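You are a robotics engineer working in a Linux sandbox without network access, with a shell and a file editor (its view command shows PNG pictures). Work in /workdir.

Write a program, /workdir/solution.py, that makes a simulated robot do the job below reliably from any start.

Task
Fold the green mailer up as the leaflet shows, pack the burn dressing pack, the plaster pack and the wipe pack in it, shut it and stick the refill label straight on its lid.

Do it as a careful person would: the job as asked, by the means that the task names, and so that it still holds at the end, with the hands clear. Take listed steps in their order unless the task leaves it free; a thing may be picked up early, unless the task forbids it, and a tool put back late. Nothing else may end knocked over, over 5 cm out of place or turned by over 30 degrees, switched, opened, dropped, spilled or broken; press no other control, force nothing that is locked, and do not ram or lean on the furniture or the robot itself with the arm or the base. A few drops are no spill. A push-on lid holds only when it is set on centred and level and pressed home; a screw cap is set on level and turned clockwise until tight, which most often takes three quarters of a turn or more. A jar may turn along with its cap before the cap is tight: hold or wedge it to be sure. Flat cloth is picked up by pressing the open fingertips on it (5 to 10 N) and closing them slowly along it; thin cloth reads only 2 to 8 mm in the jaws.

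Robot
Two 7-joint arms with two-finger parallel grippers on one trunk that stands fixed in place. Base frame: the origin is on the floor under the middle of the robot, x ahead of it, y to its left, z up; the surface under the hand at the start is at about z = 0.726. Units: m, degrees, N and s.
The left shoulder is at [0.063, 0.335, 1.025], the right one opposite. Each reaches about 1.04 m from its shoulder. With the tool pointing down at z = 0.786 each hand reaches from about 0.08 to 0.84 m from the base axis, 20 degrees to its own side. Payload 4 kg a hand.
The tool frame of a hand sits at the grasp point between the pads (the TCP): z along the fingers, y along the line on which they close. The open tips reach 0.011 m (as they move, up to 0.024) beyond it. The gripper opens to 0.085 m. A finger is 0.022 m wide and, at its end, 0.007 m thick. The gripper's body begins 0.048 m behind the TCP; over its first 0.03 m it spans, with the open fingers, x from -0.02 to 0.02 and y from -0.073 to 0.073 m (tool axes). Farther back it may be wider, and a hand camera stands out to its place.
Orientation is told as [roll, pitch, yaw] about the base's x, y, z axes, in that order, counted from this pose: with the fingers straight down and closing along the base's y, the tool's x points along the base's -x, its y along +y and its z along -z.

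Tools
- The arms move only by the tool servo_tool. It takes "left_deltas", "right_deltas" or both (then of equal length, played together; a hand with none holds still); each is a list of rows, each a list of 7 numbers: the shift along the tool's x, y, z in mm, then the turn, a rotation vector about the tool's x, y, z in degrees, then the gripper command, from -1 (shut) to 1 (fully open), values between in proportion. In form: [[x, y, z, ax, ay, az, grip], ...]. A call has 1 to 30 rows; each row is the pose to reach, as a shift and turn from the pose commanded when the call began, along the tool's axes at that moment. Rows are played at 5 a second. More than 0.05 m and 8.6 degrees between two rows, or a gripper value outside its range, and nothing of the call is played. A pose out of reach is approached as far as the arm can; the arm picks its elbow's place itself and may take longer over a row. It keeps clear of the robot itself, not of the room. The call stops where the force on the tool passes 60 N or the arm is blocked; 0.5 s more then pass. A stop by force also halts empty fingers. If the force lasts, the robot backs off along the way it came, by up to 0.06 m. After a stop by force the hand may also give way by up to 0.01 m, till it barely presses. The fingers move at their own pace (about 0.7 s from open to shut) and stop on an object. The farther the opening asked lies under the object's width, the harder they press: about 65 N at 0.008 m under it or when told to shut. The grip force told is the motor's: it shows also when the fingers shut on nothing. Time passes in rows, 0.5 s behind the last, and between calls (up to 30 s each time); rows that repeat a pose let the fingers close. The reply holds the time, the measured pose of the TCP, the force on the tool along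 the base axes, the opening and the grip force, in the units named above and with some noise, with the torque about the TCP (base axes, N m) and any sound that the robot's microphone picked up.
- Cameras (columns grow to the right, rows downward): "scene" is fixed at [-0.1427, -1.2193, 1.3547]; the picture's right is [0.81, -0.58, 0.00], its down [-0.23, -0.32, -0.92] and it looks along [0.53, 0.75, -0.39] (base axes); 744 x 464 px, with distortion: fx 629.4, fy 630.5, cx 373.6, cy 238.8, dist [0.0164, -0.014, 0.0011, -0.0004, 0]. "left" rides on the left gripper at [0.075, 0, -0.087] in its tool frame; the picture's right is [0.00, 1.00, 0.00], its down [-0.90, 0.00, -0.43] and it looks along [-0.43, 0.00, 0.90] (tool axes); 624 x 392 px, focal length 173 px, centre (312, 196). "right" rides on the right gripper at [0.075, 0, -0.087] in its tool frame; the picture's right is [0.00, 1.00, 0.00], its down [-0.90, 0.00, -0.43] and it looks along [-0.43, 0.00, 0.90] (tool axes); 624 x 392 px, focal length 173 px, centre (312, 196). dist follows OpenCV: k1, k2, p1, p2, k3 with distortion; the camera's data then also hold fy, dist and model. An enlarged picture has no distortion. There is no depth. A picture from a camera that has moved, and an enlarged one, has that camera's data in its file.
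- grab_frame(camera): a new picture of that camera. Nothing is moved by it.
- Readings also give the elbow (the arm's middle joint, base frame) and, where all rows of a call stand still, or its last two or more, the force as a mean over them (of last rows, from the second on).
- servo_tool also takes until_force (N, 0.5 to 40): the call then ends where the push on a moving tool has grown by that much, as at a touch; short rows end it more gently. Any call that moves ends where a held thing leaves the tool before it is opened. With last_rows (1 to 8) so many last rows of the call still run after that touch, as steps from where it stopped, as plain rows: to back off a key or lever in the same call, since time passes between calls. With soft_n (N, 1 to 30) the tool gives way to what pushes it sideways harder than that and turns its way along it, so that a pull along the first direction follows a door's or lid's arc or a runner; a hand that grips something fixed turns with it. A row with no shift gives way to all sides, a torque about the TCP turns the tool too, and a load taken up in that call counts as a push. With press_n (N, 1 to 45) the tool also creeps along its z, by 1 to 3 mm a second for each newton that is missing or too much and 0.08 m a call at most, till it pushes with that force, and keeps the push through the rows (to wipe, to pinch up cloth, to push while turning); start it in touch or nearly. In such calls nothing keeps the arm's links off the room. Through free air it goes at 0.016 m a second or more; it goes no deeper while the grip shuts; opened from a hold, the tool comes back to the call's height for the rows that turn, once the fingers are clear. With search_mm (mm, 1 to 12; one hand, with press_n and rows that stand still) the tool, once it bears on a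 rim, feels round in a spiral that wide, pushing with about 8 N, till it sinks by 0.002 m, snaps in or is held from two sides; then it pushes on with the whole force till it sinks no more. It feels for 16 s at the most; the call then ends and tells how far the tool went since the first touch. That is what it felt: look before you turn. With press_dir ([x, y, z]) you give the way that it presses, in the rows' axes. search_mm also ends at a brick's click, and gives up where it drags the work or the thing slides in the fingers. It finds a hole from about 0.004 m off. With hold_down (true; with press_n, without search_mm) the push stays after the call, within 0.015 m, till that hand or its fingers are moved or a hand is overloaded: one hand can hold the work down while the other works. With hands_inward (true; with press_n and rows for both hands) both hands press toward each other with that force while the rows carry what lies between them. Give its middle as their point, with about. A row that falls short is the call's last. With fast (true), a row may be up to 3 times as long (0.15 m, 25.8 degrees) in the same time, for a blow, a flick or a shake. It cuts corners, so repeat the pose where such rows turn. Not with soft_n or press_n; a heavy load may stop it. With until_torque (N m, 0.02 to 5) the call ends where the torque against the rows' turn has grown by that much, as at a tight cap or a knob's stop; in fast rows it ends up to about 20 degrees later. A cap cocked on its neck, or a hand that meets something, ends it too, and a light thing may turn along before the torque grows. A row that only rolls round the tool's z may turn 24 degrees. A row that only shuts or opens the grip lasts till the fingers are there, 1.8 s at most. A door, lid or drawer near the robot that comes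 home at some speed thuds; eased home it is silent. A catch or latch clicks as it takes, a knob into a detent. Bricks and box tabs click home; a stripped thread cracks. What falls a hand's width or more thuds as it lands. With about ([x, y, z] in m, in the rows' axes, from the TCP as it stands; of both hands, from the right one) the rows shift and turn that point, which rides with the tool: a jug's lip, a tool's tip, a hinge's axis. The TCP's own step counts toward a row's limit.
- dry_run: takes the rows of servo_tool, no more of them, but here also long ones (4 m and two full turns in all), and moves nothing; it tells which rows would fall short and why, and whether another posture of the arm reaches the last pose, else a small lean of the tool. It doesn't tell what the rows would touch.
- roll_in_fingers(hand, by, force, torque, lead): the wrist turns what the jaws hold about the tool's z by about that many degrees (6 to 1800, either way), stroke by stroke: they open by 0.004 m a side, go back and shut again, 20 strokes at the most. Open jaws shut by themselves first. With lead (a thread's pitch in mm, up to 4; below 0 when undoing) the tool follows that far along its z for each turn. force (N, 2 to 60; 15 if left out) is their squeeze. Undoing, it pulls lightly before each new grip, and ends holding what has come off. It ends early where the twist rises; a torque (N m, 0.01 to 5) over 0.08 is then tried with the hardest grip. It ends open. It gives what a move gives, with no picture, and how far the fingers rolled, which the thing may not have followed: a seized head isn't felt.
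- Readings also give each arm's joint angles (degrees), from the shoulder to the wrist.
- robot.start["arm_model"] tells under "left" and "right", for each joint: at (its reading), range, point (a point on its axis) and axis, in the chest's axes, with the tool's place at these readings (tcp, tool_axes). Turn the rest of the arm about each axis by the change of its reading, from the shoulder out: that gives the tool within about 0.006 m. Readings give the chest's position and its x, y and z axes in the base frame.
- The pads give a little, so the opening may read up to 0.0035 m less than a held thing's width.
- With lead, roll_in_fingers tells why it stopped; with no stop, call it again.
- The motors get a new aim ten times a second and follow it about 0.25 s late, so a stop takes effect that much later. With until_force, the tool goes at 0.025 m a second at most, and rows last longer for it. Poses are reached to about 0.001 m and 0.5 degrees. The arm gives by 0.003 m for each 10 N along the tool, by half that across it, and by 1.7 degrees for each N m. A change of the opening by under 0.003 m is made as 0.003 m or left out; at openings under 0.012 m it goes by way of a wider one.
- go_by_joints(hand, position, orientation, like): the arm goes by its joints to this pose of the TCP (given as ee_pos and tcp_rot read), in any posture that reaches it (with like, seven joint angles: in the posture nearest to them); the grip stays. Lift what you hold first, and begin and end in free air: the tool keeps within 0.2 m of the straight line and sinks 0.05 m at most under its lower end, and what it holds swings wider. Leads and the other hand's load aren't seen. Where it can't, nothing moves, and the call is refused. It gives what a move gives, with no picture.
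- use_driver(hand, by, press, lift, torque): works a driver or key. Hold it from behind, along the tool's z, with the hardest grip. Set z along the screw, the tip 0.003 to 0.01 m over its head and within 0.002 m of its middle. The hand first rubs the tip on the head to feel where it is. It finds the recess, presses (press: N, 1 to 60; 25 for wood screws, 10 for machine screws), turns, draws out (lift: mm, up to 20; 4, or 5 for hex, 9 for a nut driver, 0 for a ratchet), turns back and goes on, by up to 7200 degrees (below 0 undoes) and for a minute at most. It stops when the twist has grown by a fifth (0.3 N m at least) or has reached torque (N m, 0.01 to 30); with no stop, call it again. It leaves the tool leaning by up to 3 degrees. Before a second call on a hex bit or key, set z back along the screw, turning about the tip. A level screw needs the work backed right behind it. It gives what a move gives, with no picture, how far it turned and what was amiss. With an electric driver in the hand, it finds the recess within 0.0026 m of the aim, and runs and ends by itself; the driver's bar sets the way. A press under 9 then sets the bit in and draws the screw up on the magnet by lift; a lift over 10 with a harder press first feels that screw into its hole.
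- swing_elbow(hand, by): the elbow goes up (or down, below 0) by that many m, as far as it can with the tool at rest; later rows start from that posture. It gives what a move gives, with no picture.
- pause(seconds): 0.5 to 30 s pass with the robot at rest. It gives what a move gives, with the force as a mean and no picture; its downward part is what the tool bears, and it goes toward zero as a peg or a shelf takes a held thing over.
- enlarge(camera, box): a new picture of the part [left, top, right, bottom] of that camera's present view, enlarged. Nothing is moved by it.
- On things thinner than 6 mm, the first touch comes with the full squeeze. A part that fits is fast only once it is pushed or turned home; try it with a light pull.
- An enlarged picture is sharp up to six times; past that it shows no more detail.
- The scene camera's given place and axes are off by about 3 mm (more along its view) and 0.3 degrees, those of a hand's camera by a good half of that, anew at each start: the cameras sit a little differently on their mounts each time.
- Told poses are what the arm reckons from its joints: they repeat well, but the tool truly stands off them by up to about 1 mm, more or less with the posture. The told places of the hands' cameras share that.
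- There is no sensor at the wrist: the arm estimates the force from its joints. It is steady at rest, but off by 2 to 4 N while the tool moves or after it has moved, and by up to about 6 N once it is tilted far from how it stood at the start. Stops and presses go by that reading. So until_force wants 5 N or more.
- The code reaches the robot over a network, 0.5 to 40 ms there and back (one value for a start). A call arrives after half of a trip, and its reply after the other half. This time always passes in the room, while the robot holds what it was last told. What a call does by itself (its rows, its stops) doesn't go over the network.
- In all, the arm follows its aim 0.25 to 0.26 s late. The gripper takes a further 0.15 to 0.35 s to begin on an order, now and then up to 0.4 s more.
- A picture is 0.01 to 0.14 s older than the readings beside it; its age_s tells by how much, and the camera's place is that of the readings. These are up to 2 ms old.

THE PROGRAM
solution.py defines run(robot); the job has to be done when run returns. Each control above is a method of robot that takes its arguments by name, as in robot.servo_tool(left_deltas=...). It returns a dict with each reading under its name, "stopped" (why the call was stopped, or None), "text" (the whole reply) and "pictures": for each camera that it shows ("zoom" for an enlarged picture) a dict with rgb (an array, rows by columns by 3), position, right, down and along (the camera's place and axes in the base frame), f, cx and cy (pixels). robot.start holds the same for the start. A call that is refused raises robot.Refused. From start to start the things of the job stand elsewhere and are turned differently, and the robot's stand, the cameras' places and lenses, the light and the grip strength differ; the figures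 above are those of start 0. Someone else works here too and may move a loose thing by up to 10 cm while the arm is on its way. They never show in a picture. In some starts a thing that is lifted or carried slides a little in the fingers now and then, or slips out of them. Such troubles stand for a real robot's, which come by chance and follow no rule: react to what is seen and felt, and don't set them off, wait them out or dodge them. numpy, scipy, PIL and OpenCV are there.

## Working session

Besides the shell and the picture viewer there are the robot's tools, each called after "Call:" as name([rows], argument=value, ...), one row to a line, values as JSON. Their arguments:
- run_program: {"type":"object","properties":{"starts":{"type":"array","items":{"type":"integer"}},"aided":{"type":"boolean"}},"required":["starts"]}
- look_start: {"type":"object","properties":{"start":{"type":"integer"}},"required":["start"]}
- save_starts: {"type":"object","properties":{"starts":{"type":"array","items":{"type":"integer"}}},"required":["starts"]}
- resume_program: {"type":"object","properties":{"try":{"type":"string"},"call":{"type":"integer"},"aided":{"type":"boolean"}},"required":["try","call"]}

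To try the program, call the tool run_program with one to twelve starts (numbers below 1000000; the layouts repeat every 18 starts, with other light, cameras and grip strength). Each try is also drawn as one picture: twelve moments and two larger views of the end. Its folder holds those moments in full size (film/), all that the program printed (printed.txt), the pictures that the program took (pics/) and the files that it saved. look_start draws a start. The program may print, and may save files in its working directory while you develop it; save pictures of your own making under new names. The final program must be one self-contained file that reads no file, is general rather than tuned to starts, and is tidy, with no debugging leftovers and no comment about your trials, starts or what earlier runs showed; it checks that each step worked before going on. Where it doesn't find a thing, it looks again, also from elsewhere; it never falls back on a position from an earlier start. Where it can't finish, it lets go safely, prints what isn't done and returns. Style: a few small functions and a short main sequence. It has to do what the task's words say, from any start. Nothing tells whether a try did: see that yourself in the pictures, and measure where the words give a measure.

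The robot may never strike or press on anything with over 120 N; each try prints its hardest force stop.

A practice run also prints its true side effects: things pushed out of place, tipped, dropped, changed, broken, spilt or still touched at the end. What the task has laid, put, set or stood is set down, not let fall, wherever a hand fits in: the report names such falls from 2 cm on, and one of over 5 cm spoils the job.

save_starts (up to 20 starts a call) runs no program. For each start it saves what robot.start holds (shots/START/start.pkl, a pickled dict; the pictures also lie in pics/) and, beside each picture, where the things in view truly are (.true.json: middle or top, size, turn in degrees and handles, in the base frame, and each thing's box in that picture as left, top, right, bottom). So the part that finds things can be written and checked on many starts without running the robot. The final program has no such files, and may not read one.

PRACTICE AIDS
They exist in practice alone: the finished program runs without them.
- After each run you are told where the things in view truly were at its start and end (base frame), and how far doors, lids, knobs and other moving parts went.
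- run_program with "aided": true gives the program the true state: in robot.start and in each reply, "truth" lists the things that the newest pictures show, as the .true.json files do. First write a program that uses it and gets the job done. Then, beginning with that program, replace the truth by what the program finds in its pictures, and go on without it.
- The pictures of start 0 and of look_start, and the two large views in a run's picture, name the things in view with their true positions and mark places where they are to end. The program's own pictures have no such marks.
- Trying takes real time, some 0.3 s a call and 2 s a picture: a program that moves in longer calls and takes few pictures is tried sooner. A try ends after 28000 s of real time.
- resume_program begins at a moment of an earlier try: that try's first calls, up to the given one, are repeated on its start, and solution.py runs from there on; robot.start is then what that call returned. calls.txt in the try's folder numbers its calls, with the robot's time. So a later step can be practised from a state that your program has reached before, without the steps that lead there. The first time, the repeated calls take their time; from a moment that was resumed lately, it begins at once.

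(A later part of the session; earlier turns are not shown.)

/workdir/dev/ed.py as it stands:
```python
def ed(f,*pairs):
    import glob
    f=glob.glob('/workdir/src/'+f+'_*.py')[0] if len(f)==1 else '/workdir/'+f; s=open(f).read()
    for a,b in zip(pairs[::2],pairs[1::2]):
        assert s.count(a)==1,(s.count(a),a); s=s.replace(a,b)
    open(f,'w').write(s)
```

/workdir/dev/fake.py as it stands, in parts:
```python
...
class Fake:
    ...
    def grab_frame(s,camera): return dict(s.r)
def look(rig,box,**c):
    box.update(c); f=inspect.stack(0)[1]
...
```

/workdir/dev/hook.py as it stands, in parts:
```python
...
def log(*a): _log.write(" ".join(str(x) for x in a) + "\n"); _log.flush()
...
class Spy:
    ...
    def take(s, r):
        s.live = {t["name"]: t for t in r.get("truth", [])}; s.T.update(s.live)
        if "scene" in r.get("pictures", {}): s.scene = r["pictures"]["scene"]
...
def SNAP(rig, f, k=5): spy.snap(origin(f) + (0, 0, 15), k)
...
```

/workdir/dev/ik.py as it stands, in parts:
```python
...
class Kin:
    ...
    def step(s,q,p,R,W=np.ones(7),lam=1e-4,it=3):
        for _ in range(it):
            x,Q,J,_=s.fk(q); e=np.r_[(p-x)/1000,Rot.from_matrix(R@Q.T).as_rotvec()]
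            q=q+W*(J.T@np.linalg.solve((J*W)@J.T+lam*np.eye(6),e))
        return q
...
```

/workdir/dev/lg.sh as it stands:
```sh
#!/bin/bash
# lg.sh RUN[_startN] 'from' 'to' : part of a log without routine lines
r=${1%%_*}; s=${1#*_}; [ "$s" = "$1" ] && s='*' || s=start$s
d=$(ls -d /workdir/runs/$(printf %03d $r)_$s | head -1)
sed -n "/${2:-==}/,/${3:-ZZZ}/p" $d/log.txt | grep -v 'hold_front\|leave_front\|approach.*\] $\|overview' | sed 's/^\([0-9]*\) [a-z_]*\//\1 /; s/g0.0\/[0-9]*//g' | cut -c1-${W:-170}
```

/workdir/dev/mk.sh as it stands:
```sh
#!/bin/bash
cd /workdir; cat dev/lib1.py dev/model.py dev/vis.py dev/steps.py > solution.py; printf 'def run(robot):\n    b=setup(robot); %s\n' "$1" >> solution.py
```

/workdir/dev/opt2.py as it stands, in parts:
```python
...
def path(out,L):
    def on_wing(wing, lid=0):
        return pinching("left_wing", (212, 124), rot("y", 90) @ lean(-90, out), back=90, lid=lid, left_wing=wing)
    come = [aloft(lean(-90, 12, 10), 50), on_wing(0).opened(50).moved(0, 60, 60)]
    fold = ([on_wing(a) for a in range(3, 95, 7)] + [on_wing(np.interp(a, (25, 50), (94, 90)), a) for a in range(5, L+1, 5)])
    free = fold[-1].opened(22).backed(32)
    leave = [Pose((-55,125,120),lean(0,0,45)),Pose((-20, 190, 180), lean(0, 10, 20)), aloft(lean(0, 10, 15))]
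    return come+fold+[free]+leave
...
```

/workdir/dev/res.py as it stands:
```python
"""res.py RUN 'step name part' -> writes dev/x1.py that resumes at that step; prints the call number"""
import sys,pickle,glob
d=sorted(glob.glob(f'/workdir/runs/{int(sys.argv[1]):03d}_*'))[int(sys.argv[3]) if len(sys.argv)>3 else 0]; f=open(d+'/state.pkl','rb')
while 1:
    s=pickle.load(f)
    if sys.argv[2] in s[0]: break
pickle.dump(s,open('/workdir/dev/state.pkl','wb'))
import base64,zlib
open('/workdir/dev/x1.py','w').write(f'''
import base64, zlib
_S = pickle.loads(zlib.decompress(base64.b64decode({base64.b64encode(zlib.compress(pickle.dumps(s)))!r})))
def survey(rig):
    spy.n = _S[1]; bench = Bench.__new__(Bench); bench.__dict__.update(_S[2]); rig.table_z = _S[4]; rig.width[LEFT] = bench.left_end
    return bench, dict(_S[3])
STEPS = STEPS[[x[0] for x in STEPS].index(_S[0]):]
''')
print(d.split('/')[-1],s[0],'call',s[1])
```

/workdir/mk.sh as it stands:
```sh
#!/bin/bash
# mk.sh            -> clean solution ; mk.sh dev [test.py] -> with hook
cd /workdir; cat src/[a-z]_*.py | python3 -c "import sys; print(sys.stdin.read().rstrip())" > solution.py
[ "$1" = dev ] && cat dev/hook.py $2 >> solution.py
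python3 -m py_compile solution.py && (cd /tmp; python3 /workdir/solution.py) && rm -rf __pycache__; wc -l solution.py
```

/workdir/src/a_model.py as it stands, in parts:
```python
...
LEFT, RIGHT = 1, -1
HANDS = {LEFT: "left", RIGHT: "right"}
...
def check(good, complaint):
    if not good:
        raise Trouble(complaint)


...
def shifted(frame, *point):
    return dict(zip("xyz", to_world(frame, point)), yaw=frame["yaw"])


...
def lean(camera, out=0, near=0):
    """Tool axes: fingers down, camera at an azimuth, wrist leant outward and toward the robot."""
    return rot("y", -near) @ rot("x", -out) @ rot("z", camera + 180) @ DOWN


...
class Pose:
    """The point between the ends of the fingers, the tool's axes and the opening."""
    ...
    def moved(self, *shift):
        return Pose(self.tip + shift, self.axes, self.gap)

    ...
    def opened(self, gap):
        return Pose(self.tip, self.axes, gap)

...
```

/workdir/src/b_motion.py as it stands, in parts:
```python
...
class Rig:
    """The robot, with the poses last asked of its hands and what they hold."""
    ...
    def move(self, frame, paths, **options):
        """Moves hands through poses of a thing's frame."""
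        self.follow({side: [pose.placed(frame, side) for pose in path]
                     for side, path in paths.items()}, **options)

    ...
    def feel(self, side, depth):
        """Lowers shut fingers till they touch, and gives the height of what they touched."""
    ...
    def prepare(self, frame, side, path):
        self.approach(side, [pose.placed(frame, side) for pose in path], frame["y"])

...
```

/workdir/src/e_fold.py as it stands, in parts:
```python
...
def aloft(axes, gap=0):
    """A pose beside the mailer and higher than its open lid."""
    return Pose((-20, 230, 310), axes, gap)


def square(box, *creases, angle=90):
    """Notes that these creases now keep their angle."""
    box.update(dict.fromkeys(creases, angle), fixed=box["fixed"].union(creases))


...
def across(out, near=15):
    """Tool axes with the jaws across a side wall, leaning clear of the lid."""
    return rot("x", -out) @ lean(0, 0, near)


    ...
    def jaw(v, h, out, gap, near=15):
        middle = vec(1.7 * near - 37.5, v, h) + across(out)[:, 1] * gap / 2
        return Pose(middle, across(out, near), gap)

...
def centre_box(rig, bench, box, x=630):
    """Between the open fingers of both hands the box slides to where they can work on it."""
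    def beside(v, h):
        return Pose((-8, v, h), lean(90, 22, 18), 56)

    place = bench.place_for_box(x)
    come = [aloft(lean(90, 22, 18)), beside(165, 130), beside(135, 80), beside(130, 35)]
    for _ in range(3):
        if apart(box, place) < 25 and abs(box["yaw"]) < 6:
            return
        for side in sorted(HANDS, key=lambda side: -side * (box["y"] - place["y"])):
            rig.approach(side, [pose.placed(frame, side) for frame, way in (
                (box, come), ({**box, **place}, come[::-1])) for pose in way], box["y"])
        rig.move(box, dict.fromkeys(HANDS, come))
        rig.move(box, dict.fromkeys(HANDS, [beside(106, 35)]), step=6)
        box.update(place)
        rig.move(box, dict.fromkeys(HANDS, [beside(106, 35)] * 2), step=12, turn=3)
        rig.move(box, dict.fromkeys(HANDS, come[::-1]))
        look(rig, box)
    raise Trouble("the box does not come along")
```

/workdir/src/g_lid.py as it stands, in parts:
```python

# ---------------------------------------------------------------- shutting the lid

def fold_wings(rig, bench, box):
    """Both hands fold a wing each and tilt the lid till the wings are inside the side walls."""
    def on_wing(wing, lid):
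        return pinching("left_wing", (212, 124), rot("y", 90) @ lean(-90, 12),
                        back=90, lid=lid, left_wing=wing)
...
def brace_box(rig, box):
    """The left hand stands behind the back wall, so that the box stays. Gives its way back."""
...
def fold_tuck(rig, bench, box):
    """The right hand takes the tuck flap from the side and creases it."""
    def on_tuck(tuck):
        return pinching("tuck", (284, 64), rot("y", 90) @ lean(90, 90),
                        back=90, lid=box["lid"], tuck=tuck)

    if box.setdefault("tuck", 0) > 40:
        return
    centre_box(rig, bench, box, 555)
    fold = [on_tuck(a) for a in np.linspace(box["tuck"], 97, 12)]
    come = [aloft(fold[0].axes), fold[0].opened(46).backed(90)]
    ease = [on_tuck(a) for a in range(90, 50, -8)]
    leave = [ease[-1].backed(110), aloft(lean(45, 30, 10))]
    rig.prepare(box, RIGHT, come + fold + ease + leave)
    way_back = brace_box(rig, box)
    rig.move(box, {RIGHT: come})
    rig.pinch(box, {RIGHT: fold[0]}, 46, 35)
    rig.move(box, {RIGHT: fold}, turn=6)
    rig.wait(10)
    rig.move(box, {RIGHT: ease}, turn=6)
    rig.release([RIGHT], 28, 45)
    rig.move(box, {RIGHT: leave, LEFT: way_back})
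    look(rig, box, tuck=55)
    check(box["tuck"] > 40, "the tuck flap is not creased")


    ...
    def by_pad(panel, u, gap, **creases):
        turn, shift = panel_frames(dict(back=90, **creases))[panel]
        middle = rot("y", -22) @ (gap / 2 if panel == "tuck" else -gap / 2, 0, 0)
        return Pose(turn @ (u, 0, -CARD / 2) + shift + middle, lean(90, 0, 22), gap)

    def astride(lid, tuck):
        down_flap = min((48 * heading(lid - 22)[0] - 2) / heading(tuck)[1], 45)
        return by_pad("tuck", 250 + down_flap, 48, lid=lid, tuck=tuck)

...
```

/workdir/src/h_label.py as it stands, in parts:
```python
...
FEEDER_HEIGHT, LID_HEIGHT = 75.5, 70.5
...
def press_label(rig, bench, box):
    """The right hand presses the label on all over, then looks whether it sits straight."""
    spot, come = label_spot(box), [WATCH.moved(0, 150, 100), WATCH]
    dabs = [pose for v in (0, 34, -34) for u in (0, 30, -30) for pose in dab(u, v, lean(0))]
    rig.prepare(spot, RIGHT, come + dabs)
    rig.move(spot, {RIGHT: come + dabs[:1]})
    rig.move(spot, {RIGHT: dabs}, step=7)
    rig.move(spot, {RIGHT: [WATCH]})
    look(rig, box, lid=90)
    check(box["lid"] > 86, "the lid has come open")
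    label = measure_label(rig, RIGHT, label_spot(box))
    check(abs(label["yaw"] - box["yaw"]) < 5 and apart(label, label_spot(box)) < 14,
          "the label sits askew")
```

```bash
cd /workdir && python3 - <<'E'
import sys; sys.path.insert(0,'dev')
from ed import ed
s=open('src/g_lid.py').read()
a=s.index('    centre_box(rig, bench, box, 555)\n    catch')
s=s[:a]+'''    centre_box(rig, bench, box, BRACED_X)
    catch = Pose(by_pad("lid", 250, 0, lid=box["lid"]).tip - (4, 0, 38), lean(90, 0, 3), 68)
    come = [aloft(lean(45, 10, 15), 48), catch.moved(-20, 30, 130), catch.moved(0, 0, 65)]
    stops = (48, 114), (51, 120), (62, 120), (70, 106)
    lead = [catch, catch.opened(50).moved(-9, 0, -3)] + [
        astride(*angles) for leg in zip(stops, stops[1:]) for angles in np.linspace(*leg, 6)]
    shut = [by_pad("lid", 206, 70, lid=lid) for lid in (70, 75, 80, 85, 90, 92)]
    press = [Pose((-45, 0, LID_HEIGHT + h), lean(90, 0, 10)) for h in (40, 10, -7, -7, -7, 15)]
    rig.prepare(box, RIGHT, come + lead + shut + press)
    way_back = brace_box(rig, box)
    rig.move(box, {RIGHT: come})
    rig.move(box, {RIGHT: lead}, step=5)
    rig.move(box, {RIGHT: shut}, step=3)
    rig.move(box, {RIGHT: [shut[-1].moved(0, 0, 45)], LEFT: way_back})
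    rig.move(box, {RIGHT: press}, step=6)
    height = rig.feel(RIGHT, 30) - box["z"]
    log("HEIGHT", height)
    rig.move(box, {RIGHT: [press[0], aloft(lean(0, 10, 15))]})
    look(rig, box, lid=90, tuck=90)
    check(height < LID_HEIGHT + 4 and box["tuck"] > 70, "the lid is not shut")
    square(box, "lid", "tuck")
'''
s=s.replace('centre_box(rig, bench, box, 555)','centre_box(rig, bench, box, BRACED_X)').replace('''shutting the lid

''','''shutting the lid

BRACED_X = 555


''')
open('src/g_lid.py','w').write(s)
ed('h','''    look(rig, box, lid=90)
    check(box["lid"] > 86, "the lid has come open")
''','''    look(rig, box)
''')
E
python3 dev/res.py 70 'roll the right' 2 && cat > dev/x4.py <<'E'
_mv = Rig.move
def _move(rig, frame, paths, **o):
    if o.get("turn") == 4 and o.get("step") == 7:
        (side, path), = paths.items()
        for k, g in itertools.groupby(path, lambda p: (*p.tip, p.gap)):
            _mv(rig, frame, {side: list(g)}, **o)
            if PICS: spy.n += 1; spy.take(spy.r.grab_frame(camera=HANDS[side]))
    else: _mv(rig, frame, paths, **o)
Rig.move = _move
PICS = 1
STEPS = STEPS[:1]
def attempt(rig, bench, box, name, step, *a): step(rig, bench, box, *a)
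E
cat dev/x1.py dev/x4.py > dev/x5.py; ./mk.sh dev dev/x5.py
```

```text
070_start26 roll the right wall in call 107
1430 solution.py
```

Call:
resume_program(try="070_start26", call=107, aided=true)

```text
start 26: the program ran to its end; ended at 360 s after 59 calls; force stops 0; side effects: none; picture: runs/073_start26/film.png
truly, at the start (base frame, m): green mailer middle [0.581, 0.034, 0.737], turned -69.0 degrees; burn dressing pack middle [0.607, -0.409, 0.747], turned -14.0 degrees; green mailer inside top [0.585, 0.035, 0.738], turned -69.0 degrees; plaster pack middle [0.587, -0.489, 0.747], turned -16.0 degrees; wipe pack middle [0.627, -0.326, 0.747], turned -12.0 degrees; refill label middle [0.615, 0.386, 0.81], turned -83.0 degrees; refill tray middle [0.607, -0.409, 0.742], turned -14.0 degrees; green mailer left outer wall middle [0.534, 0.158, 0.737], turned to 0.0 degrees (shut 90.0, open 0.0); green mailer left wall top middle [0.521, 0.194, 0.737], turned to 0.0 degrees (shut 90.0, open 0.0); green mailer left front ear middle [0.449, 0.115, 0.737], turned to -0.0 degrees (shut 90.0, open 0.0); green mailer right inner wall middle [0.654, -0.161, 0.737], turned to 0.0 degrees (shut 90.0, open 0.0); green mailer left inner wall middle [0.508, 0.229, 0.737], turned to 0.0 degrees (shut 90.0, open 0.0); green mailer left back ear middle [0.626, 0.182, 0.737], turned to 0.0 degrees (shut 90.0, open 0.0); green mailer right front ear middle [0.536, -0.114, 0.737], turned to -0.0 degrees (shut 90.0, open 0.0); green mailer front wall middle [0.491, 0.0, 0.737], turned to 0.0 degrees (shut 90.0, open 0.0); green mailer right wall top middle [0.641, -0.126, 0.737], turned to 0.0 degrees (shut 90.0, open 0.0)
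truly, at the end (base frame, m): green mailer middle [0.605, -0.001, 0.737], turned -90.0 degrees; burn dressing pack middle [0.607, -0.409, 0.747], turned -14.0 degrees; green mailer inside top [0.609, -0.001, 0.738], turned -90.0 degrees; plaster pack middle [0.587, -0.489, 0.747], turned -16.0 degrees; wipe pack middle [0.627, -0.326, 0.747], turned -12.0 degrees; refill label middle [0.615, 0.386, 0.81], turned -83.0 degrees; green mailer right lid wing middle [0.67, -0.114, 0.866], turned to 0.0 degrees (shut 90.0, open 0.0); green mailer left lid wing middle [0.67, 0.112, 0.866], turned to 1.2 degrees (shut 90.0, open 0.0); green mailer tuck flap middle [0.672, -0.001, 0.956], turned to 0.0 degrees (shut 90.0, open 0.0); green mailer right wall top middle [0.605, -0.096, 0.806], turned to 85.0 degrees (shut 90.0, open 0.0); green mailer left front ear middle [0.544, 0.122, 0.77], turned to -0.1 degrees (shut 90.0, open 0.0); green mailer lid middle [0.67, -0.001, 0.866], turned to 0.8 degrees (shut 90.0, open 0.0); green mailer right outer wall middle [0.605, -0.099, 0.772], turned to 89.6 degrees (shut 90.0, open 0.0); green mailer right inner wall middle [0.605, -0.092, 0.772], turned to 94.4 degrees (shut 90.0, open 0.0); green mailer left inner wall middle [0.605, 0.207, 0.739], turned to 1.2 degrees (shut 90.0, open 0.0); green mailer left back ear middle [0.674, 0.121, 0.77], turned to -13.3 degrees (shut 90.0, open 0.0)
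truly, parts that move: green mailer left outer wall turns from 90 (shut) to 0 (open) degrees: 0 at the start, 0 to 2.3 on the way, 0.5 at the end; green mailer left wall top turns from 90 (shut) to 0 (open) degrees: 0 at the start, 0 to 5.1 on the way, 1.1 at the end; green mailer left front ear turns from 90 (shut) to 0 (open) degrees: -0 at the start, -14.8 to -0 on the way, -0.1 at the end; green mailer right inner wall turns from 90 (shut) to 0 (open) degrees: 0 at the start, 0 to 108.3 on the way, 94.4 at the end; green mailer left inner wall turns from 90 (shut) to 0 (open) degrees: 0 at the start, 0 to 4.5 on the way, 1.2 at the end; green mailer left back ear turns from 90 (shut) to 0 (open) degrees: 0 at the start, -14.6 to 0.5 on the way, -13.3 at the end; green mailer right front ear turns from 90 (shut) to 0 (open) degrees: -0 at the start, -14.8 to 172 on the way, 89.6 at the end; green mailer front wall turns from 90 (shut) to 0 (open) degrees: 0 at the start, 0 to 142.1 on the way, 90.2 at the end
```

```bash
cd /workdir; W=150 dev/lg.sh 73 | grep '_move\|rror' | tail -32 | sed 's/_move:[0-9]* //'; ls runs/073*/pics | grep png | tr '\n' ' '
```

```text
110 t272 L[-66,65,77]F[0,-2,2]g60.5/0 box[603,-1,0,0] 
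111 t275 L[-66,45,43]F[1,-2,2]g60.5/0 box[603,-1,0,0] 
112 t276 L[-61,45,42]F[0,-1,1]g3.2/29 box[605,-1,0,0] F=90
114 t285 R[150,-62,194]F[1,0,-2] box[605,-1,0,0] 
115 t289 R[75,-61,203]F[0,2,-1] box[605,-1,0,0] B=89 lid=2
116 t291 R[-20,-231,311]F[1,2,-1] box[605,-1,0,0] B=87 lid=1
118 t299 R[-12,-228,69]F[2,3,-1]g29.9/0 box[605,-1,0,0] 
119 t303 R[-12,-138,65]F[1,3,-1]g64.8/0 box[605,-1,0,0] B=85 row=77
121 t304 R[-12,-113,66]F[1,2,-3]g64.8/0 box[605,-1,0,0] rbe=90 riw=3 row=90 rwt=4
123 t306 R[-11,-92,67]F[2,-1,0]g66.2/1 box[606,2,0,0] rbe=92 rfe=95 riw=11 rwt=36
125 t307 R[-12,-92,63]F[0,0,1]g54.7/1 box[606,1,0,0] rwt=47
127 t308 R[-11,-92,61]F[1,3,7]g44.6/3 box[605,1,0,0] rbe=89 row=88 rwt=61
129 t310 R[-12,-97,54]F[-1,0,3]g38.5/18 box[605,1,0,0] B=86 rbe=88 riw=26 row=82 rwt=84
131 t313 R[-12,-86,51]F[1,2,1]g40.7/2 box[605,-1,0,0] rbe=90 rfe=96 riw=18 row=90 rwt=92
133 t314 R[-12,-83,48]F[0,1,-1]g43.9/1 box[605,-1,0,0] rwt=95
135 t315 R[-11,-80,43]F[0,0,3]g43.9/1 box[605,-1,0,0] riw=24 rwt=98
137 t317 R[-11,-80,37]F[0,2,1]g41.0/1 box[605,-1,0,0] riw=34 rwt=99
139 t318 R[-11,-81,28]F[1,2,2]g41.0/1 box[605,-1,0,0] rfe=95 riw=44
141 t320 R[-12,-83,18]F[1,1,2]g34.9/1 box[605,-1,0,0] rfe=93 riw=56
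143 t321 R[-7,-86,18]F[-4,3,1]g29.5/4 box[610,1,1,0] F=89 riw=62 rwt=98
145 t323 R[-7,-88,22]F[-4,5,0]g24.1/30 box[609,-3,1,1] low=1 rfe=90 riw=76 row=89 rwt=89
147 t328 R[-6,-89,22]F[-4,5,0]g22.0/29 box[609,-3,1,1] F=88 rbe=89 riw=84 rwt=84
148 t330 R[1,-88,18]F[-2,0,-2]g26.3/2 box[606,0,0,0] F=90 rbe=90 riw=77 row=90 rwt=87
150 t332 R[1,-90,21]F[-2,4,-2]g19.1/26 box[606,-4,0,1] F=89 riw=93 row=89 rwt=78
152 t338 R[1,-93,21]F[-1,4,-3]g14.4/17 box[606,-3,0,1] riw=104 row=90 rwt=71
153 t339 R[2,-88,19]F[1,1,-2]g28.4/0 box[605,0,0,0] F=90
155 t342 R[2,-96,21]F[0,4,-2]g9.4/15 box[605,-1,0,0] riw=108 rwt=72
157 t343 R[2,-95,14]F[0,3,0]g9.7/4 box[605,-1,0,0] riw=101 rwt=79 >> stopped in row 3 (right hand): the held thing left the tool; the comma
158 t348 R[4,-95,18]F[2,0,-9]g9.7/5 box[606,-3,-1,1] B=88 riw=95 rwt=85 >> heard: click, click
159 t354 R[-20,-231,311]F[1,2,0] box[605,-1,0,0] riw=94
134_zoom.png 149_right.png 152_right.png 154_right.png 156_right.png 158_right.png 160_right.png 162_right.png 164_right.png 166_right.png 168_right.png 170_right.png 172_right.png 175_right.png 177_right.png 180_right.png 182_right.png 186_right.png 188_right.png 196_left.png 197_zoom.png 198_right.png 199_zoom.png 
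```

```bash
cd /workdir && cat > dev/x4.py <<'E'
_mv = Rig.move
def _move(rig, frame, paths, **o):
    _mv(rig, frame, paths, **o)
    if o.get("turn") == 4 and o.get("step") == 7:
        spy.n += 1; spy.take(spy.r.enlarge(camera="right", box=[212,130,412,300]))
        spy.n += 1; spy.take(spy.r.grab_frame(camera="left"))
        SNAP(rig, shifted(frame, 0, -80, 40), 6)
        raise ValueError
Rig.move = _move
STEPS = STEPS[:1]
def attempt(rig, bench, box, name, step, *a): step(rig, bench, box, *a)
E
cat dev/x1.py dev/x4.py > dev/x5.py; ./mk.sh dev dev/x5.py
```

```text
1429 solution.py
```

Call:
resume_program(try="070_start26", call=107, aided=true)

```text
start 26: the program ran to its end; ended at 311 s after 19 calls; force stops 0; side effects: refill front is still touched; refill right inner is still touched; picture: runs/074_start26/film.png
truly, at the start (base frame, m): green mailer middle [0.581, 0.034, 0.737], turned -69.0 degrees; burn dressing pack middle [0.607, -0.409, 0.747], turned -14.0 degrees; green mailer inside top [0.585, 0.035, 0.738], turned -69.0 degrees; plaster pack middle [0.587, -0.489, 0.747], turned -16.0 degrees; wipe pack middle [0.627, -0.326, 0.747], turned -12.0 degrees; refill label middle [0.615, 0.386, 0.81], turned -83.0 degrees; refill tray middle [0.607, -0.409, 0.742], turned -14.0 degrees; green mailer left outer wall middle [0.534, 0.158, 0.737], turned to 0.0 degrees (shut 90.0, open 0.0); green mailer left wall top middle [0.521, 0.194, 0.737], turned to 0.0 degrees (shut 90.0, open 0.0); green mailer left front ear middle [0.449, 0.115, 0.737], turned to -0.0 degrees (shut 90.0, open 0.0); green mailer right inner wall middle [0.654, -0.161, 0.737], turned to 0.0 degrees (shut 90.0, open 0.0); green mailer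 left inner wall middle [0.508, 0.229, 0.737], turned to 0.0 degrees (shut 90.0, open 0.0); green mailer left back ear middle [0.626, 0.182, 0.737], turned to 0.0 degrees (shut 90.0, open 0.0); green mailer right front ear middle [0.536, -0.114, 0.737], turned to -0.0 degrees (shut 90.0, open 0.0); green mailer front wall middle [0.491, 0.0, 0.737], turned to 0.0 degrees (shut 90.0, open 0.0); green mailer right wall top middle [0.641, -0.126, 0.737], turned to 0.0 degrees (shut 90.0, open 0.0)
truly, at the end (base frame, m): green mailer middle [0.605, -0.001, 0.737], turned -90.0 degrees; burn dressing pack middle [0.607, -0.409, 0.747], turned -14.0 degrees; green mailer inside top [0.609, -0.001, 0.738], turned -90.0 degrees; plaster pack middle [0.587, -0.489, 0.747], turned -16.0 degrees; wipe pack middle [0.627, -0.326, 0.747], turned -12.0 degrees; green mailer right inner wall middle [0.605, -0.077, 0.774], turned to 54.9 degrees (shut 90.0, open 0.0); green mailer right front ear middle [0.571, -0.094, 0.77], turned to 93.3 degrees (shut 90.0, open 0.0); green mailer right outer wall middle [0.605, -0.099, 0.772], turned to 90.1 degrees (shut 90.0, open 0.0); green mailer right wall top middle [0.605, -0.095, 0.805], turned to 98.7 degrees (shut 90.0, open 0.0); green mailer right back ear middle [0.641, -0.095, 0.772], turned to 90.4 degrees (shut 90.0, open 0.0); green mailer front wall middle [0.544, -0.001, 0.771], turned to 90.0 degrees (shut 90.0, open 0.0); green mailer left front ear middle [0.543, 0.122, 0.77], turned to -0.1 degrees (shut 90.0, open 0.0); green mailer left outer wall middle [0.605, 0.132, 0.737], turned to 0.3 degrees (shut 90.0, open 0.0); green mailer back wall middle [0.669, -0.001, 0.771], turned to 86.1 degrees (shut 90.0, open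 0.0); green mailer right lid wing middle [0.674, -0.114, 0.866], turned to 0.0 degrees (shut 90.0, open 0.0); green mailer left wall top middle [0.605, 0.17, 0.737], turned to 1.2 degrees (shut 90.0, open 0.0)
truly, parts that move: green mailer left outer wall turns from 90 (shut) to 0 (open) degrees: 0 at the start, 0 to 0.5 on the way, 0.3 at the end; green mailer left wall top turns from 90 (shut) to 0 (open) degrees: 0 at the start, 0 to 1.2 on the way, 1.2 at the end; green mailer left front ear turns from 90 (shut) to 0 (open) degrees: -0 at the start, -0.1 to -0 on the way, -0.1 at the end; green mailer right inner wall turns from 90 (shut) to 0 (open) degrees: 0 at the start, 0 to 54.9 on the way, 54.9 at the end; green mailer left inner wall turns from 90 (shut) to 0 (open) degrees: 0 at the start, 0 to 1.3 on the way, 1.2 at the end; green mailer left back ear turns from 90 (shut) to 0 (open) degrees: 0 at the start, -13.3 to 0 on the way, -13.3 at the end; green mailer right front ear turns from 90 (shut) to 0 (open) degrees: -0 at the start, -0 to 95 on the way, 93.3 at the end; green mailer front wall turns from 90 (shut) to 0 (open) degrees: 0 at the start, 0 to 90 on the way, 90 at the end
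EXC ValueError
```

```bash
cd /workdir; W=150 dev/lg.sh 74 | grep '_move' | grep '^[0-9]' | tail -3 | sed 's/_move:[0-9]* //'; ls runs/074*/pics | grep png | tr '\n' ' '
```

```text
118 t299 R[-12,-228,68]F[1,2,-1]g29.9/0 box[605,-1,0,0] 
119 t306 R[-11,-98,57]F[0,-1,9]g33.8/5 box[605,2,0,0] B=85 rfe=95 riw=9 row=84 rwt=92
120 t310 R[-11,-82,19]F[-1,1,1]g36.4/0 box[605,-1,0,0] B=86 rbe=90 rfe=93 riw=55 row=90 rwt=99
135_zoom.png 151_zoom.png 152_left.png 153_left.png 154_right.png 155_scene.png 156_zoom.png 
```

```bash
cd /workdir && python3 - <<'E'
import sys; sys.path.insert(0,'dev')
from ed import ed
ed('e','''(101, 37, 62, 44), *[(101, 37, 62, 32)] * 8, (100, 36, 45, 40), (100, 35, 35, 44),
        (100, 32, 25, 44), (100, 28, 18, 42), (100, 22, 10, 40), (100, 17, 0, 36))]
    squeeze = [jaw(100, 18, 0, 28, 23)] * 2 + [jaw(99.5, 21, 0, 8.5, 23)] * 8''',
'''(101, 37, 62, 44), *[(101, 37, 62, 32)] * 8, *[(101, 37, 62, 46)] * 4, (100, 36, 45, 52),
        *[(100, 35, 32, 64)] * 3, (100, 35, 14, 52), (100, 25, 13, 42), (100, 20, 11, 33))]
    squeeze = [jaw(100, 13, 0, 34, 23), jaw(103, 13, -7, 34, 23)] + [jaw(103, 15, -7, 12, 23)] * 8 + [jaw(99.5, 17, 0, 8.5, 23)] * 4''')
E
cat > dev/x4.py <<'E'
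_mv = Rig.move
def _move(rig, frame, paths, **o):
    if o.get("turn") == 4 and o.get("step") == 7 and len(list(paths.values())[0]) < 20:
        (side, path), = paths.items()
        for k, g in itertools.groupby(path, lambda p: (*p.tip, p.gap)):
            _mv(rig, frame, {side: list(g)}, **o)
    else: _mv(rig, frame, paths, **o)
Rig.move = _move
STEPS = STEPS[:1]
def attempt(rig, bench, box, name, step, *a): step(rig, bench, box, *a)
E
cat dev/x1.py dev/x4.py > dev/x5.py; ./mk.sh dev dev/x5.py
```

```text
1428 solution.py
```

Call:
resume_program(try="070_start26", call=107, aided=true)

```text
start 26: the program ran to its end; ended at 335 s after 27 calls; force stops 0; side effects: none; picture: runs/075_start26/film.png
truly, at the start (base frame, m): green mailer middle [0.581, 0.034, 0.737], turned -69.0 degrees; burn dressing pack middle [0.607, -0.409, 0.747], turned -14.0 degrees; green mailer inside top [0.585, 0.035, 0.738], turned -69.0 degrees; plaster pack middle [0.587, -0.489, 0.747], turned -16.0 degrees; wipe pack middle [0.627, -0.326, 0.747], turned -12.0 degrees; refill label middle [0.615, 0.386, 0.81], turned -83.0 degrees; refill tray middle [0.607, -0.409, 0.742], turned -14.0 degrees; green mailer left outer wall middle [0.534, 0.158, 0.737], turned to 0.0 degrees (shut 90.0, open 0.0); green mailer left wall top middle [0.521, 0.194, 0.737], turned to 0.0 degrees (shut 90.0, open 0.0); green mailer left front ear middle [0.449, 0.115, 0.737], turned to -0.0 degrees (shut 90.0, open 0.0); green mailer right inner wall middle [0.654, -0.161, 0.737], turned to 0.0 degrees (shut 90.0, open 0.0); green mailer left inner wall middle [0.508, 0.229, 0.737], turned to 0.0 degrees (shut 90.0, open 0.0); green mailer left back ear middle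 [0.626, 0.182, 0.737], turned to 0.0 degrees (shut 90.0, open 0.0); green mailer right front ear middle [0.536, -0.114, 0.737], turned to -0.0 degrees (shut 90.0, open 0.0); green mailer front wall middle [0.491, 0.0, 0.737], turned to 0.0 degrees (shut 90.0, open 0.0); green mailer right wall top middle [0.641, -0.126, 0.737], turned to 0.0 degrees (shut 90.0, open 0.0)
truly, at the end (base frame, m): green mailer middle [0.606, -0.002, 0.737], turned -90.0 degrees; burn dressing pack middle [0.607, -0.409, 0.747], turned -14.0 degrees; green mailer inside top [0.61, -0.002, 0.738], turned -90.0 degrees; plaster pack middle [0.587, -0.489, 0.747], turned -16.0 degrees; wipe pack middle [0.627, -0.326, 0.747], turned -12.0 degrees; refill label middle [0.615, 0.386, 0.81], turned -83.0 degrees; green mailer right lid wing middle [0.671, -0.115, 0.866], turned to 0.0 degrees (shut 90.0, open 0.0); green mailer left lid wing middle [0.67, 0.111, 0.866], turned to 1.2 degrees (shut 90.0, open 0.0); green mailer tuck flap middle [0.673, -0.002, 0.956], turned to 0.0 degrees (shut 90.0, open 0.0); green mailer right wall top middle [0.606, -0.097, 0.806], turned to 80.1 degrees (shut 90.0, open 0.0); green mailer left front ear middle [0.544, 0.121, 0.77], turned to -0.1 degrees (shut 90.0, open 0.0); green mailer lid middle [0.671, -0.002, 0.866], turned to 0.9 degrees (shut 90.0, open 0.0); green mailer right outer wall middle [0.606, -0.1, 0.772], turned to 89.7 degrees (shut 90.0, open 0.0); green mailer right inner wall middle [0.606, -0.093, 0.773], turned to 99.2 degrees (shut 90.0, open 0.0); green mailer right front ear middle [0.572, -0.097, 0.77], turned to 89.6 degrees (shut 90.0, open 0.0); green mailer left inner wall middle [0.606, 0.206, 0.739], turned to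 1.2 degrees (shut 90.0, open 0.0)
truly, parts that move: green mailer left outer wall turns from 90 (shut) to 0 (open) degrees: 0 at the start, 0 to 0.5 on the way, 0.3 at the end; green mailer left wall top turns from 90 (shut) to 0 (open) degrees: 0 at the start, 0 to 1.2 on the way, 1.2 at the end; green mailer left front ear turns from 90 (shut) to 0 (open) degrees: -0 at the start, -0.1 to -0 on the way, -0.1 at the end; green mailer right inner wall turns from 90 (shut) to 0 (open) degrees: 0 at the start, 0 to 110.2 on the way, 99.2 at the end; green mailer left inner wall turns from 90 (shut) to 0 (open) degrees: 0 at the start, 0 to 1.3 on the way, 1.2 at the end; green mailer left back ear turns from 90 (shut) to 0 (open) degrees: 0 at the start, -13.3 to 0 on the way, -13.3 at the end; green mailer right front ear turns from 90 (shut) to 0 (open) degrees: -0 at the start, -0 to 94 on the way, 89.6 at the end; green mailer front wall turns from 90 (shut) to 0 (open) degrees: 0 at the start, 0 to 90.1 on the way, 90.1 at the end
```

```bash
cd /workdir && W=150 dev/lg.sh 75 | grep '_move' | grep '^[0-9]' | tail -n +7 | sed 's/_move:[0-9]* //'
```

```text
118 t300 R[-11,-229,68]F[1,2,-1]g29.9/0 box[605,-1,0,0] 
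119 t307 R[-12,-97,57]F[0,0,9]g33.8/4 box[606,2,0,0] B=85 riw=8 row=85 rwt=92
120 t312 R[-11,-85,27]F[0,1,2]g33.1/1 box[605,0,0,0] B=86 rbe=90 riw=53 row=90 rwt=98
121 t314 R[1,-85,14]F[-2,0,1]g33.5/2 box[606,0,0,0] rfe=93 riw=61 rwt=99
122 t315 R[0,-88,16]F[-3,-2,4]g38.2/13 box[607,1,0,0] rbe=92 riw=64 rwt=96
123 t317 R[1,-95,18]F[-2,1,2]g14.8/8 box[606,-1,0,0] rbe=91 rfe=91 riw=110 rwt=69
124 t318 R[1,-95,17]F[0,4,-2]g9.7/16 box[606,-1,0,0] rbe=90 rfe=90 riw=104 rwt=76 >> stopped in row 4 (right hand): the held thing left the
125 t319 R[1,-95,17]F[0,2,-1]g9.4/18 box[606,-2,0,0] riw=101 rwt=79
126 t324 R[1,-94,20]F[1,2,-5]g9.7/18 box[606,-3,0,1] B=87 riw=100 rwt=80 >> heard: click, click
127 t329 R[-20,-231,310]F[0,1,-2] box[605,-1,0,0] B=88 riw=99
```

```bash
cd /workdir && python3 - <<'E'
import sys; sys.path.insert(0,'dev')
from ed import ed
ed('e','''    squeeze = [jaw(100, 13, 0, 34, 23), jaw(103, 13, -7, 34, 23)] + [jaw(103, 15, -7, 12, 23)] * 8 + [jaw(99.5, 17, 0, 8.5, 23)] * 4
    seat = [jaw(99.5, h, 0, 8.5, 23) for h in (-5, -5, -5, -5, 21)]
    leave = [seat[-1].opened(26).moved(0, 0, h) for h in (0, 0, 0, 0, 80)] + [aloft(across(0))]
''','''    squeeze = [jaw(*row, 23) for row in (
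        (100, 13, 0, 36), (103, 13, -7, 36), *[(103, 15, -7, 12)] * 10, *[(99.5, 17, 0, 8.5)] * 5)]
    seat = [jaw(99.5, h, 0, 8.5, 23) for h in (17, 17, -5, -5, -5, -5, 17)]
    leave = [seat[0].opened(24).moved(0, 0, 85), aloft(across(0))]
''','''            break
    rig.move(box, {side: leave}, step=20)''','''            break
    rig.move(box, {side: [pose.opened(24) for pose in seat]}, step=3)
    rig.move(box, {side: leave}, step=20)''')
E
./mk.sh dev; cd dev; timeout 500 python3 fake.py 0 1 14 2>&1 | tail -8 | cut -c1-250
```

```text
1413 solution.py
Traceback (most recent call last):
  File "/workdir/dev/fake.py", line 50, in <module>
    r.step=step.__name__+''.join(map(str,a)); step(rig,bench,box,*a); p=(round(box['x']),round(box['y']))
                                              ~~~~^^^^^^^^^^^^^^^^^^
  File "solution.py", line 1172, in shut_lid
NameError: name 'log' is not defined
```

Call:
run_program(starts=[18,24,35,37,38,39,40,41,43,48,50,49], aided=true)

```text
start 18: the program ran to its end; ended at 973 s after 454 calls; force stops 0; side effects: none; picture: runs/076_start18/film.png
truly, at the start (base frame, m): green mailer middle [0.608, -0.09, 0.727], turned -118.0 degrees; burn dressing pack middle [0.599, -0.557, 0.737], turned 122.0 degrees; green mailer inside top [0.611, -0.092, 0.728], turned -118.0 degrees; plaster pack middle [0.67, -0.513, 0.737], turned 120.0 degrees; wipe pack middle [0.527, -0.602, 0.737], turned 124.0 degrees; refill label middle [0.563, 0.205, 0.8], turned -102.0 degrees; refill tray middle [0.599, -0.557, 0.732], turned 122.0 degrees; green mailer front wall middle [0.523, -0.045, 0.727], turned to 0.0 degrees (shut 90.0, open 0.0); green mailer right front ear middle [0.467, -0.154, 0.727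], turned to -0.0 degrees (shut 90.0, open 0.0); green mailer left front ear middle [0.581, 0.063, 0.727], turned to -0.0 degrees (shut 90.0, open 0.0); green mailer right inner wall middle [0.511, -0.274, 0.727], turned to 0.0 degrees (shut 90.0, open 0.0); label feeder middle [0.599, 0.197, 0.763], turned -102.0 degrees; green mailer right wall top middle [0.528, -0.241, 0.727], turned to 0.0 degrees (shut 90.0, open 0.0); green mailer right back ear middle [0.634, -0.242, 0.727], turned to 0.0 degrees (shut 90.0, open 0.0); green mailer right outer wall middle [0.546, -0.208, 0.727], turned to 0.0 degrees (shut 90.0, open 0.0); green mailer left outer wall middle [0.67, 0.028, 0.727], turned to 0.0 degrees (shut 90.0, open 0.0)
truly, at the end (base frame, m): wipe pack middle [0.59, -0.053, 0.768], turned 174.0 degrees; refill label middle [0.582, -0.071, 0.806], turned -94.0 degrees; green mailer lid middle [0.574, -0.052, 0.806], turned to 79.5 degrees (shut 90.0, open 0.0); green mailer right wall top middle [0.563, -0.146, 0.796], turned to 93.9 degrees (shut 90.0, open 0.0); green mailer left wall top middle [0.582, 0.043, 0.796], turned to 89.8 degrees (shut 90.0, open 0.0); green mailer back wall middle [0.633, -0.058, 0.762], turned to 91.1 degrees (shut 90.0, open 0.0); green mailer right lid wing middle [0.56, -0.138, 0.78], turned to 88.9 degrees (shut 90.0, open 0.0); green mailer tuck flap middle [0.515, -0.046, 0.785], turned to 98.5 degrees (shut 90.0, open 0.0); green mailer left lid wing middle [0.578, 0.036, 0.78], turned to 88.9 degrees (shut 90.0, open 0.0); green mailer right inner wall middle [0.564, -0.143, 0.762], turned to 85.5 degrees (shut 90.0, open 0.0); green mailer left inner wall middle [0.582, 0.039, 0.762], turned to 89.7 degrees (shut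 90.0, open 0.0); green mailer right outer wall middle [0.563, -0.15, 0.762], turned to 89.6 degrees (shut 90.0, open 0.0); green mailer front wall middle [0.511, -0.045, 0.761], turned to 89.4 degrees (shut 90.0, open 0.0); green mailer left outer wall middle [0.583, 0.046, 0.762], turned to 89.6 degrees (shut 90.0, open 0.0); label feeder middle [0.599, 0.197, 0.763], turned -102.0 degrees; mailer leaflet middle [1.013, -0.159, 0.858], turned -98.0 degrees
truly, parts that move: green mailer front wall turns from 90 (shut) to 0 (open) degrees: 0 at the start, 0 to 136.2 on the way, 89.4 at the end; green mailer right front ear turns from 90 (shut) to 0 (open) degrees: -0 at the start, -3.4 to 170.8 on the way, 89.6 at the end; green mailer left front ear turns from 90 (shut) to 0 (open) degrees: -0 at the start, -3.4 to 171.6 on the way, 89.6 at the end; green mailer right inner wall turns from 90 (shut) to 0 (open) degrees: 0 at the start, 0 to 99.4 on the way, 85.5 at the end; green mailer right wall top turns from 90 (shut) to 0 (open) degrees: 0 at the start, 0 to 99 on the way, 93.9 at the end; green mailer right back ear turns from 90 (shut) to 0 (open) degrees: 0 at the start, -34.9 to 114.8 on the way, 89.6 at the end; green mailer right outer wall turns from 90 (shut) to 0 (open) degrees: 0 at the start, -0.8 to 90.7 on the way, 89.6 at the end; green mailer left outer wall turns from 90 (shut) to 0 (open) degrees: 0 at the start, -0.5 to 90.4 on the way, 89.6 at the end
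Trying to fold the tuck flap: the jaws missed the card.

start 24: the program ran to its end; ended at 906 s after 418 calls; force stops 0; side effects: none; picture: runs/076_start24/film.png
truly, at the start (base frame, m): green mailer middle [0.567, 0.004, 0.727], turned -95.0 degrees; burn dressing pack middle [0.612, -0.397, 0.738], turned -113.0 degrees; green mailer inside top [0.571, 0.003, 0.729], turned -95.0 degrees; plaster pack middle [0.536, -0.365, 0.738], turned -115.0 degrees; wipe pack middle [0.691, -0.429, 0.738], turned -111.0 degrees; refill label middle [0.54, 0.365, 0.801], turned -94.0 degrees; green mailer left front ear middle [0.483, 0.134, 0.727], turned to -0.0 degrees (shut 90.0, open 0.0); green mailer left outer wall middle [0.578, 0.136, 0.727], turned to 0.0 degrees (shut 90.0, open 0.0); green mailer left wall top middle [0.582, 0.174, 0.727], turned to 0.0 degrees (shut 90.0, open 0.0); green mailer left inner wall middle [0.585, 0.211, 0.727], turned to 0.0 degrees (shut 90.0, open 0.0); refill tray middle [0.612, -0.397, 0.733], turned -113.0 degrees; green mailer front wall middle [0.471, 0.012, 0.727], turned to 0.0 degrees (shut 90.0, open 0.0); green mailer left back ear middle [0.672, 0.117, 0.727], turned to 0.0 degrees (shut 90.0, open 0.0); label feeder middle [0.577, 0.362, 0.763], turned -94.0 degrees; green mailer back wall middle [0.662, -0.005, 0.727], turned to -0.0 degrees (shut 90.0, open 0.0); green mailer left lid wing middle [0.767, 0.099, 0.727], turned to 0.0 degrees (shut 90.0, open 0.0)
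truly, at the end (base frame, m): refill label middle [0.63, -0.062, 0.796], turned -90.0 degrees; green mailer lid middle [0.628, -0.044, 0.794], turned to 91.5 degrees (shut 90.0, open 0.0); green mailer right wall top middle [0.628, -0.14, 0.796], turned to 92.3 degrees (shut 90.0, open 0.0); green mailer left wall top middle [0.628, 0.051, 0.796], turned to 89.7 degrees (shut 90.0, open 0.0); green mailer front wall middle [0.566, -0.044, 0.762], turned to 89.4 degrees (shut 90.0, open 0.0); green mailer tuck flap middle [0.569, -0.044, 0.761], turned to 88.1 degrees (shut 90.0, open 0.0); green mailer right lid wing middle [0.629, -0.132, 0.768], turned to 88.1 degrees (shut 90.0, open 0.0); green mailer back wall middle [0.689, -0.044, 0.762], turned to 90.7 degrees (shut 90.0, open 0.0); green mailer right inner wall middle [0.628, -0.136, 0.762], turned to 88.1 degrees (shut 90.0, open 0.0); green mailer left lid wing middle [0.629, 0.043, 0.768], turned to 89.1 degrees (shut 90.0, open 0.0); green mailer right outer wall middle [0.628, -0.143, 0.762], turned to 89.6 degrees (shut 90.0, open 0.0); green mailer left inner wall middle [0.628, 0.047, 0.762], turned to 89.7 degrees (shut 90.0, open 0.0); green mailer left outer wall middle [0.628, 0.054, 0.762], turned to 89.6 degrees (shut 90.0, open 0.0); label feeder middle [0.577, 0.362, 0.763], turned -94.0 degrees; refill tray middle [0.612, -0.397, 0.733], turned -113.0 degrees; mailer leaflet middle [1.018, -0.042, 0.859], turned -91.0 degrees
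truly, parts that move: green mailer left front ear turns from 90 (shut) to 0 (open) degrees: -0 at the start, -18.6 to 171.2 on the way, 89.9 at the end; green mailer left outer wall turns from 90 (shut) to 0 (open) degrees: 0 at the start, -0.9 to 90.4 on the way, 89.6 at the end; green mailer left wall top turns from 90 (shut) to 0 (open) degrees: 0 at the start, 0 to 98.4 on the way, 89.7 at the end; green mailer left inner wall turns from 90 (shut) to 0 (open) degrees: 0 at the start, 0 to 109.9 on the way, 89.7 at the end; green mailer front wall turns from 90 (shut) to 0 (open) degrees: 0 at the start, 0 to 143.1 on the way, 89.4 at the end; green mailer left back ear turns from 90 (shut) to 0 (open) degrees: 0 at the start, -13.4 to 119.7 on the way, 89.6 at the end; green mailer back wall turns from 90 (shut) to 0 (open) degrees: -0 at the start, -0.1 to 148 on the way, 90.7 at the end; green mailer left lid wing turns from 90 (shut) to 0 (open) degrees: 0 at the start, 0 to 90.3 on the way, 89.1 at the end

start 35: the program ran to its end; ended at 1103 s after 522 calls; force stops 0; side effects: none; picture: runs/076_start35/film.png
truly, at the start (base frame, m): green mailer middle [0.57, -0.016, 0.731], turned -117.0 degrees; burn dressing pack middle [0.699, -0.492, 0.742], turned 180.0 degrees; green mailer inside top [0.573, -0.018, 0.733], turned -117.0 degrees; plaster pack middle [0.7, -0.409, 0.742], turned 177.0 degrees; wipe pack middle [0.698, -0.577, 0.742], turned -178.0 degrees; refill label middle [0.599, 0.295, 0.805], turned -87.0 degrees; green mailer left front ear middle [0.54, 0.136, 0.731], turned to -0.0 degrees (shut 90.0, open 0.0); green mailer left outer wall middle [0.63, 0.103, 0.731], turned to 0.0 degrees (shut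 90.0, open 0.0); green mailer front wall middle [0.484, 0.027, 0.731], turned to 0.0 degrees (shut 90.0, open 0.0); green mailer left wall top middle [0.647, 0.137, 0.731], turned to 0.0 degrees (shut 90.0, open 0.0); green mailer left inner wall middle [0.663, 0.17, 0.731], turned to 0.0 degrees (shut 90.0, open 0.0); label feeder middle [0.636, 0.297, 0.767], turned -87.0 degrees; green mailer left back ear middle [0.71, 0.051, 0.731], turned to 0.0 degrees (shut 90.0, open 0.0); green mailer back wall middle [0.656, -0.059, 0.731], turned to -0.0 degrees (shut 90.0, open 0.0); green mailer right front ear middle [0.43, -0.083, 0.731], turned to -0.0 degrees (shut 90.0, open 0.0); green mailer right outer wall middle [0.51, -0.135, 0.731], turned to 0.0 degrees (shut 90.0, open 0.0)
truly, at the end (base frame, m): refill label middle [0.653, -0.049, 0.8], turned -91.0 degrees; green mailer lid middle [0.652, -0.033, 0.798], turned to 91.5 degrees (shut 90.0, open 0.0); green mailer right wall top middle [0.652, -0.128, 0.8], turned to 91.1 degrees (shut 90.0, open 0.0); green mailer left wall top middle [0.65, 0.062, 0.8], turned to 89.3 degrees (shut 90.0, open 0.0); green mailer front wall middle [0.589, -0.033, 0.766], turned to 89.4 degrees (shut 90.0, open 0.0); green mailer tuck flap middle [0.592, -0.033, 0.765], turned to 88.1 degrees (shut 90.0, open 0.0); green mailer right lid wing middle [0.653, -0.12, 0.772], turned to 89.1 degrees (shut 90.0, open 0.0); green mailer right inner wall middle [0.652, -0.124, 0.766], turned to 88.3 degrees (shut 90.0, open 0.0); green mailer back wall middle [0.712, -0.032, 0.766], turned to 90.7 degrees (shut 90.0, open 0.0); green mailer right outer wall middle [0.652, -0.131, 0.766], turned to 89.6 degrees (shut 90.0,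 open 0.0); green mailer left lid wing middle [0.651, 0.055, 0.772], turned to 89.1 degrees (shut 90.0, open 0.0); green mailer left inner wall middle [0.65, 0.059, 0.767], turned to 90.1 degrees (shut 90.0, open 0.0); green mailer left outer wall middle [0.65, 0.066, 0.766], turned to 89.6 degrees (shut 90.0, open 0.0); label feeder middle [0.636, 0.297, 0.767], turned -87.0 degrees; mailer leaflet middle [1.009, -0.063, 0.863], turned -89.0 degrees
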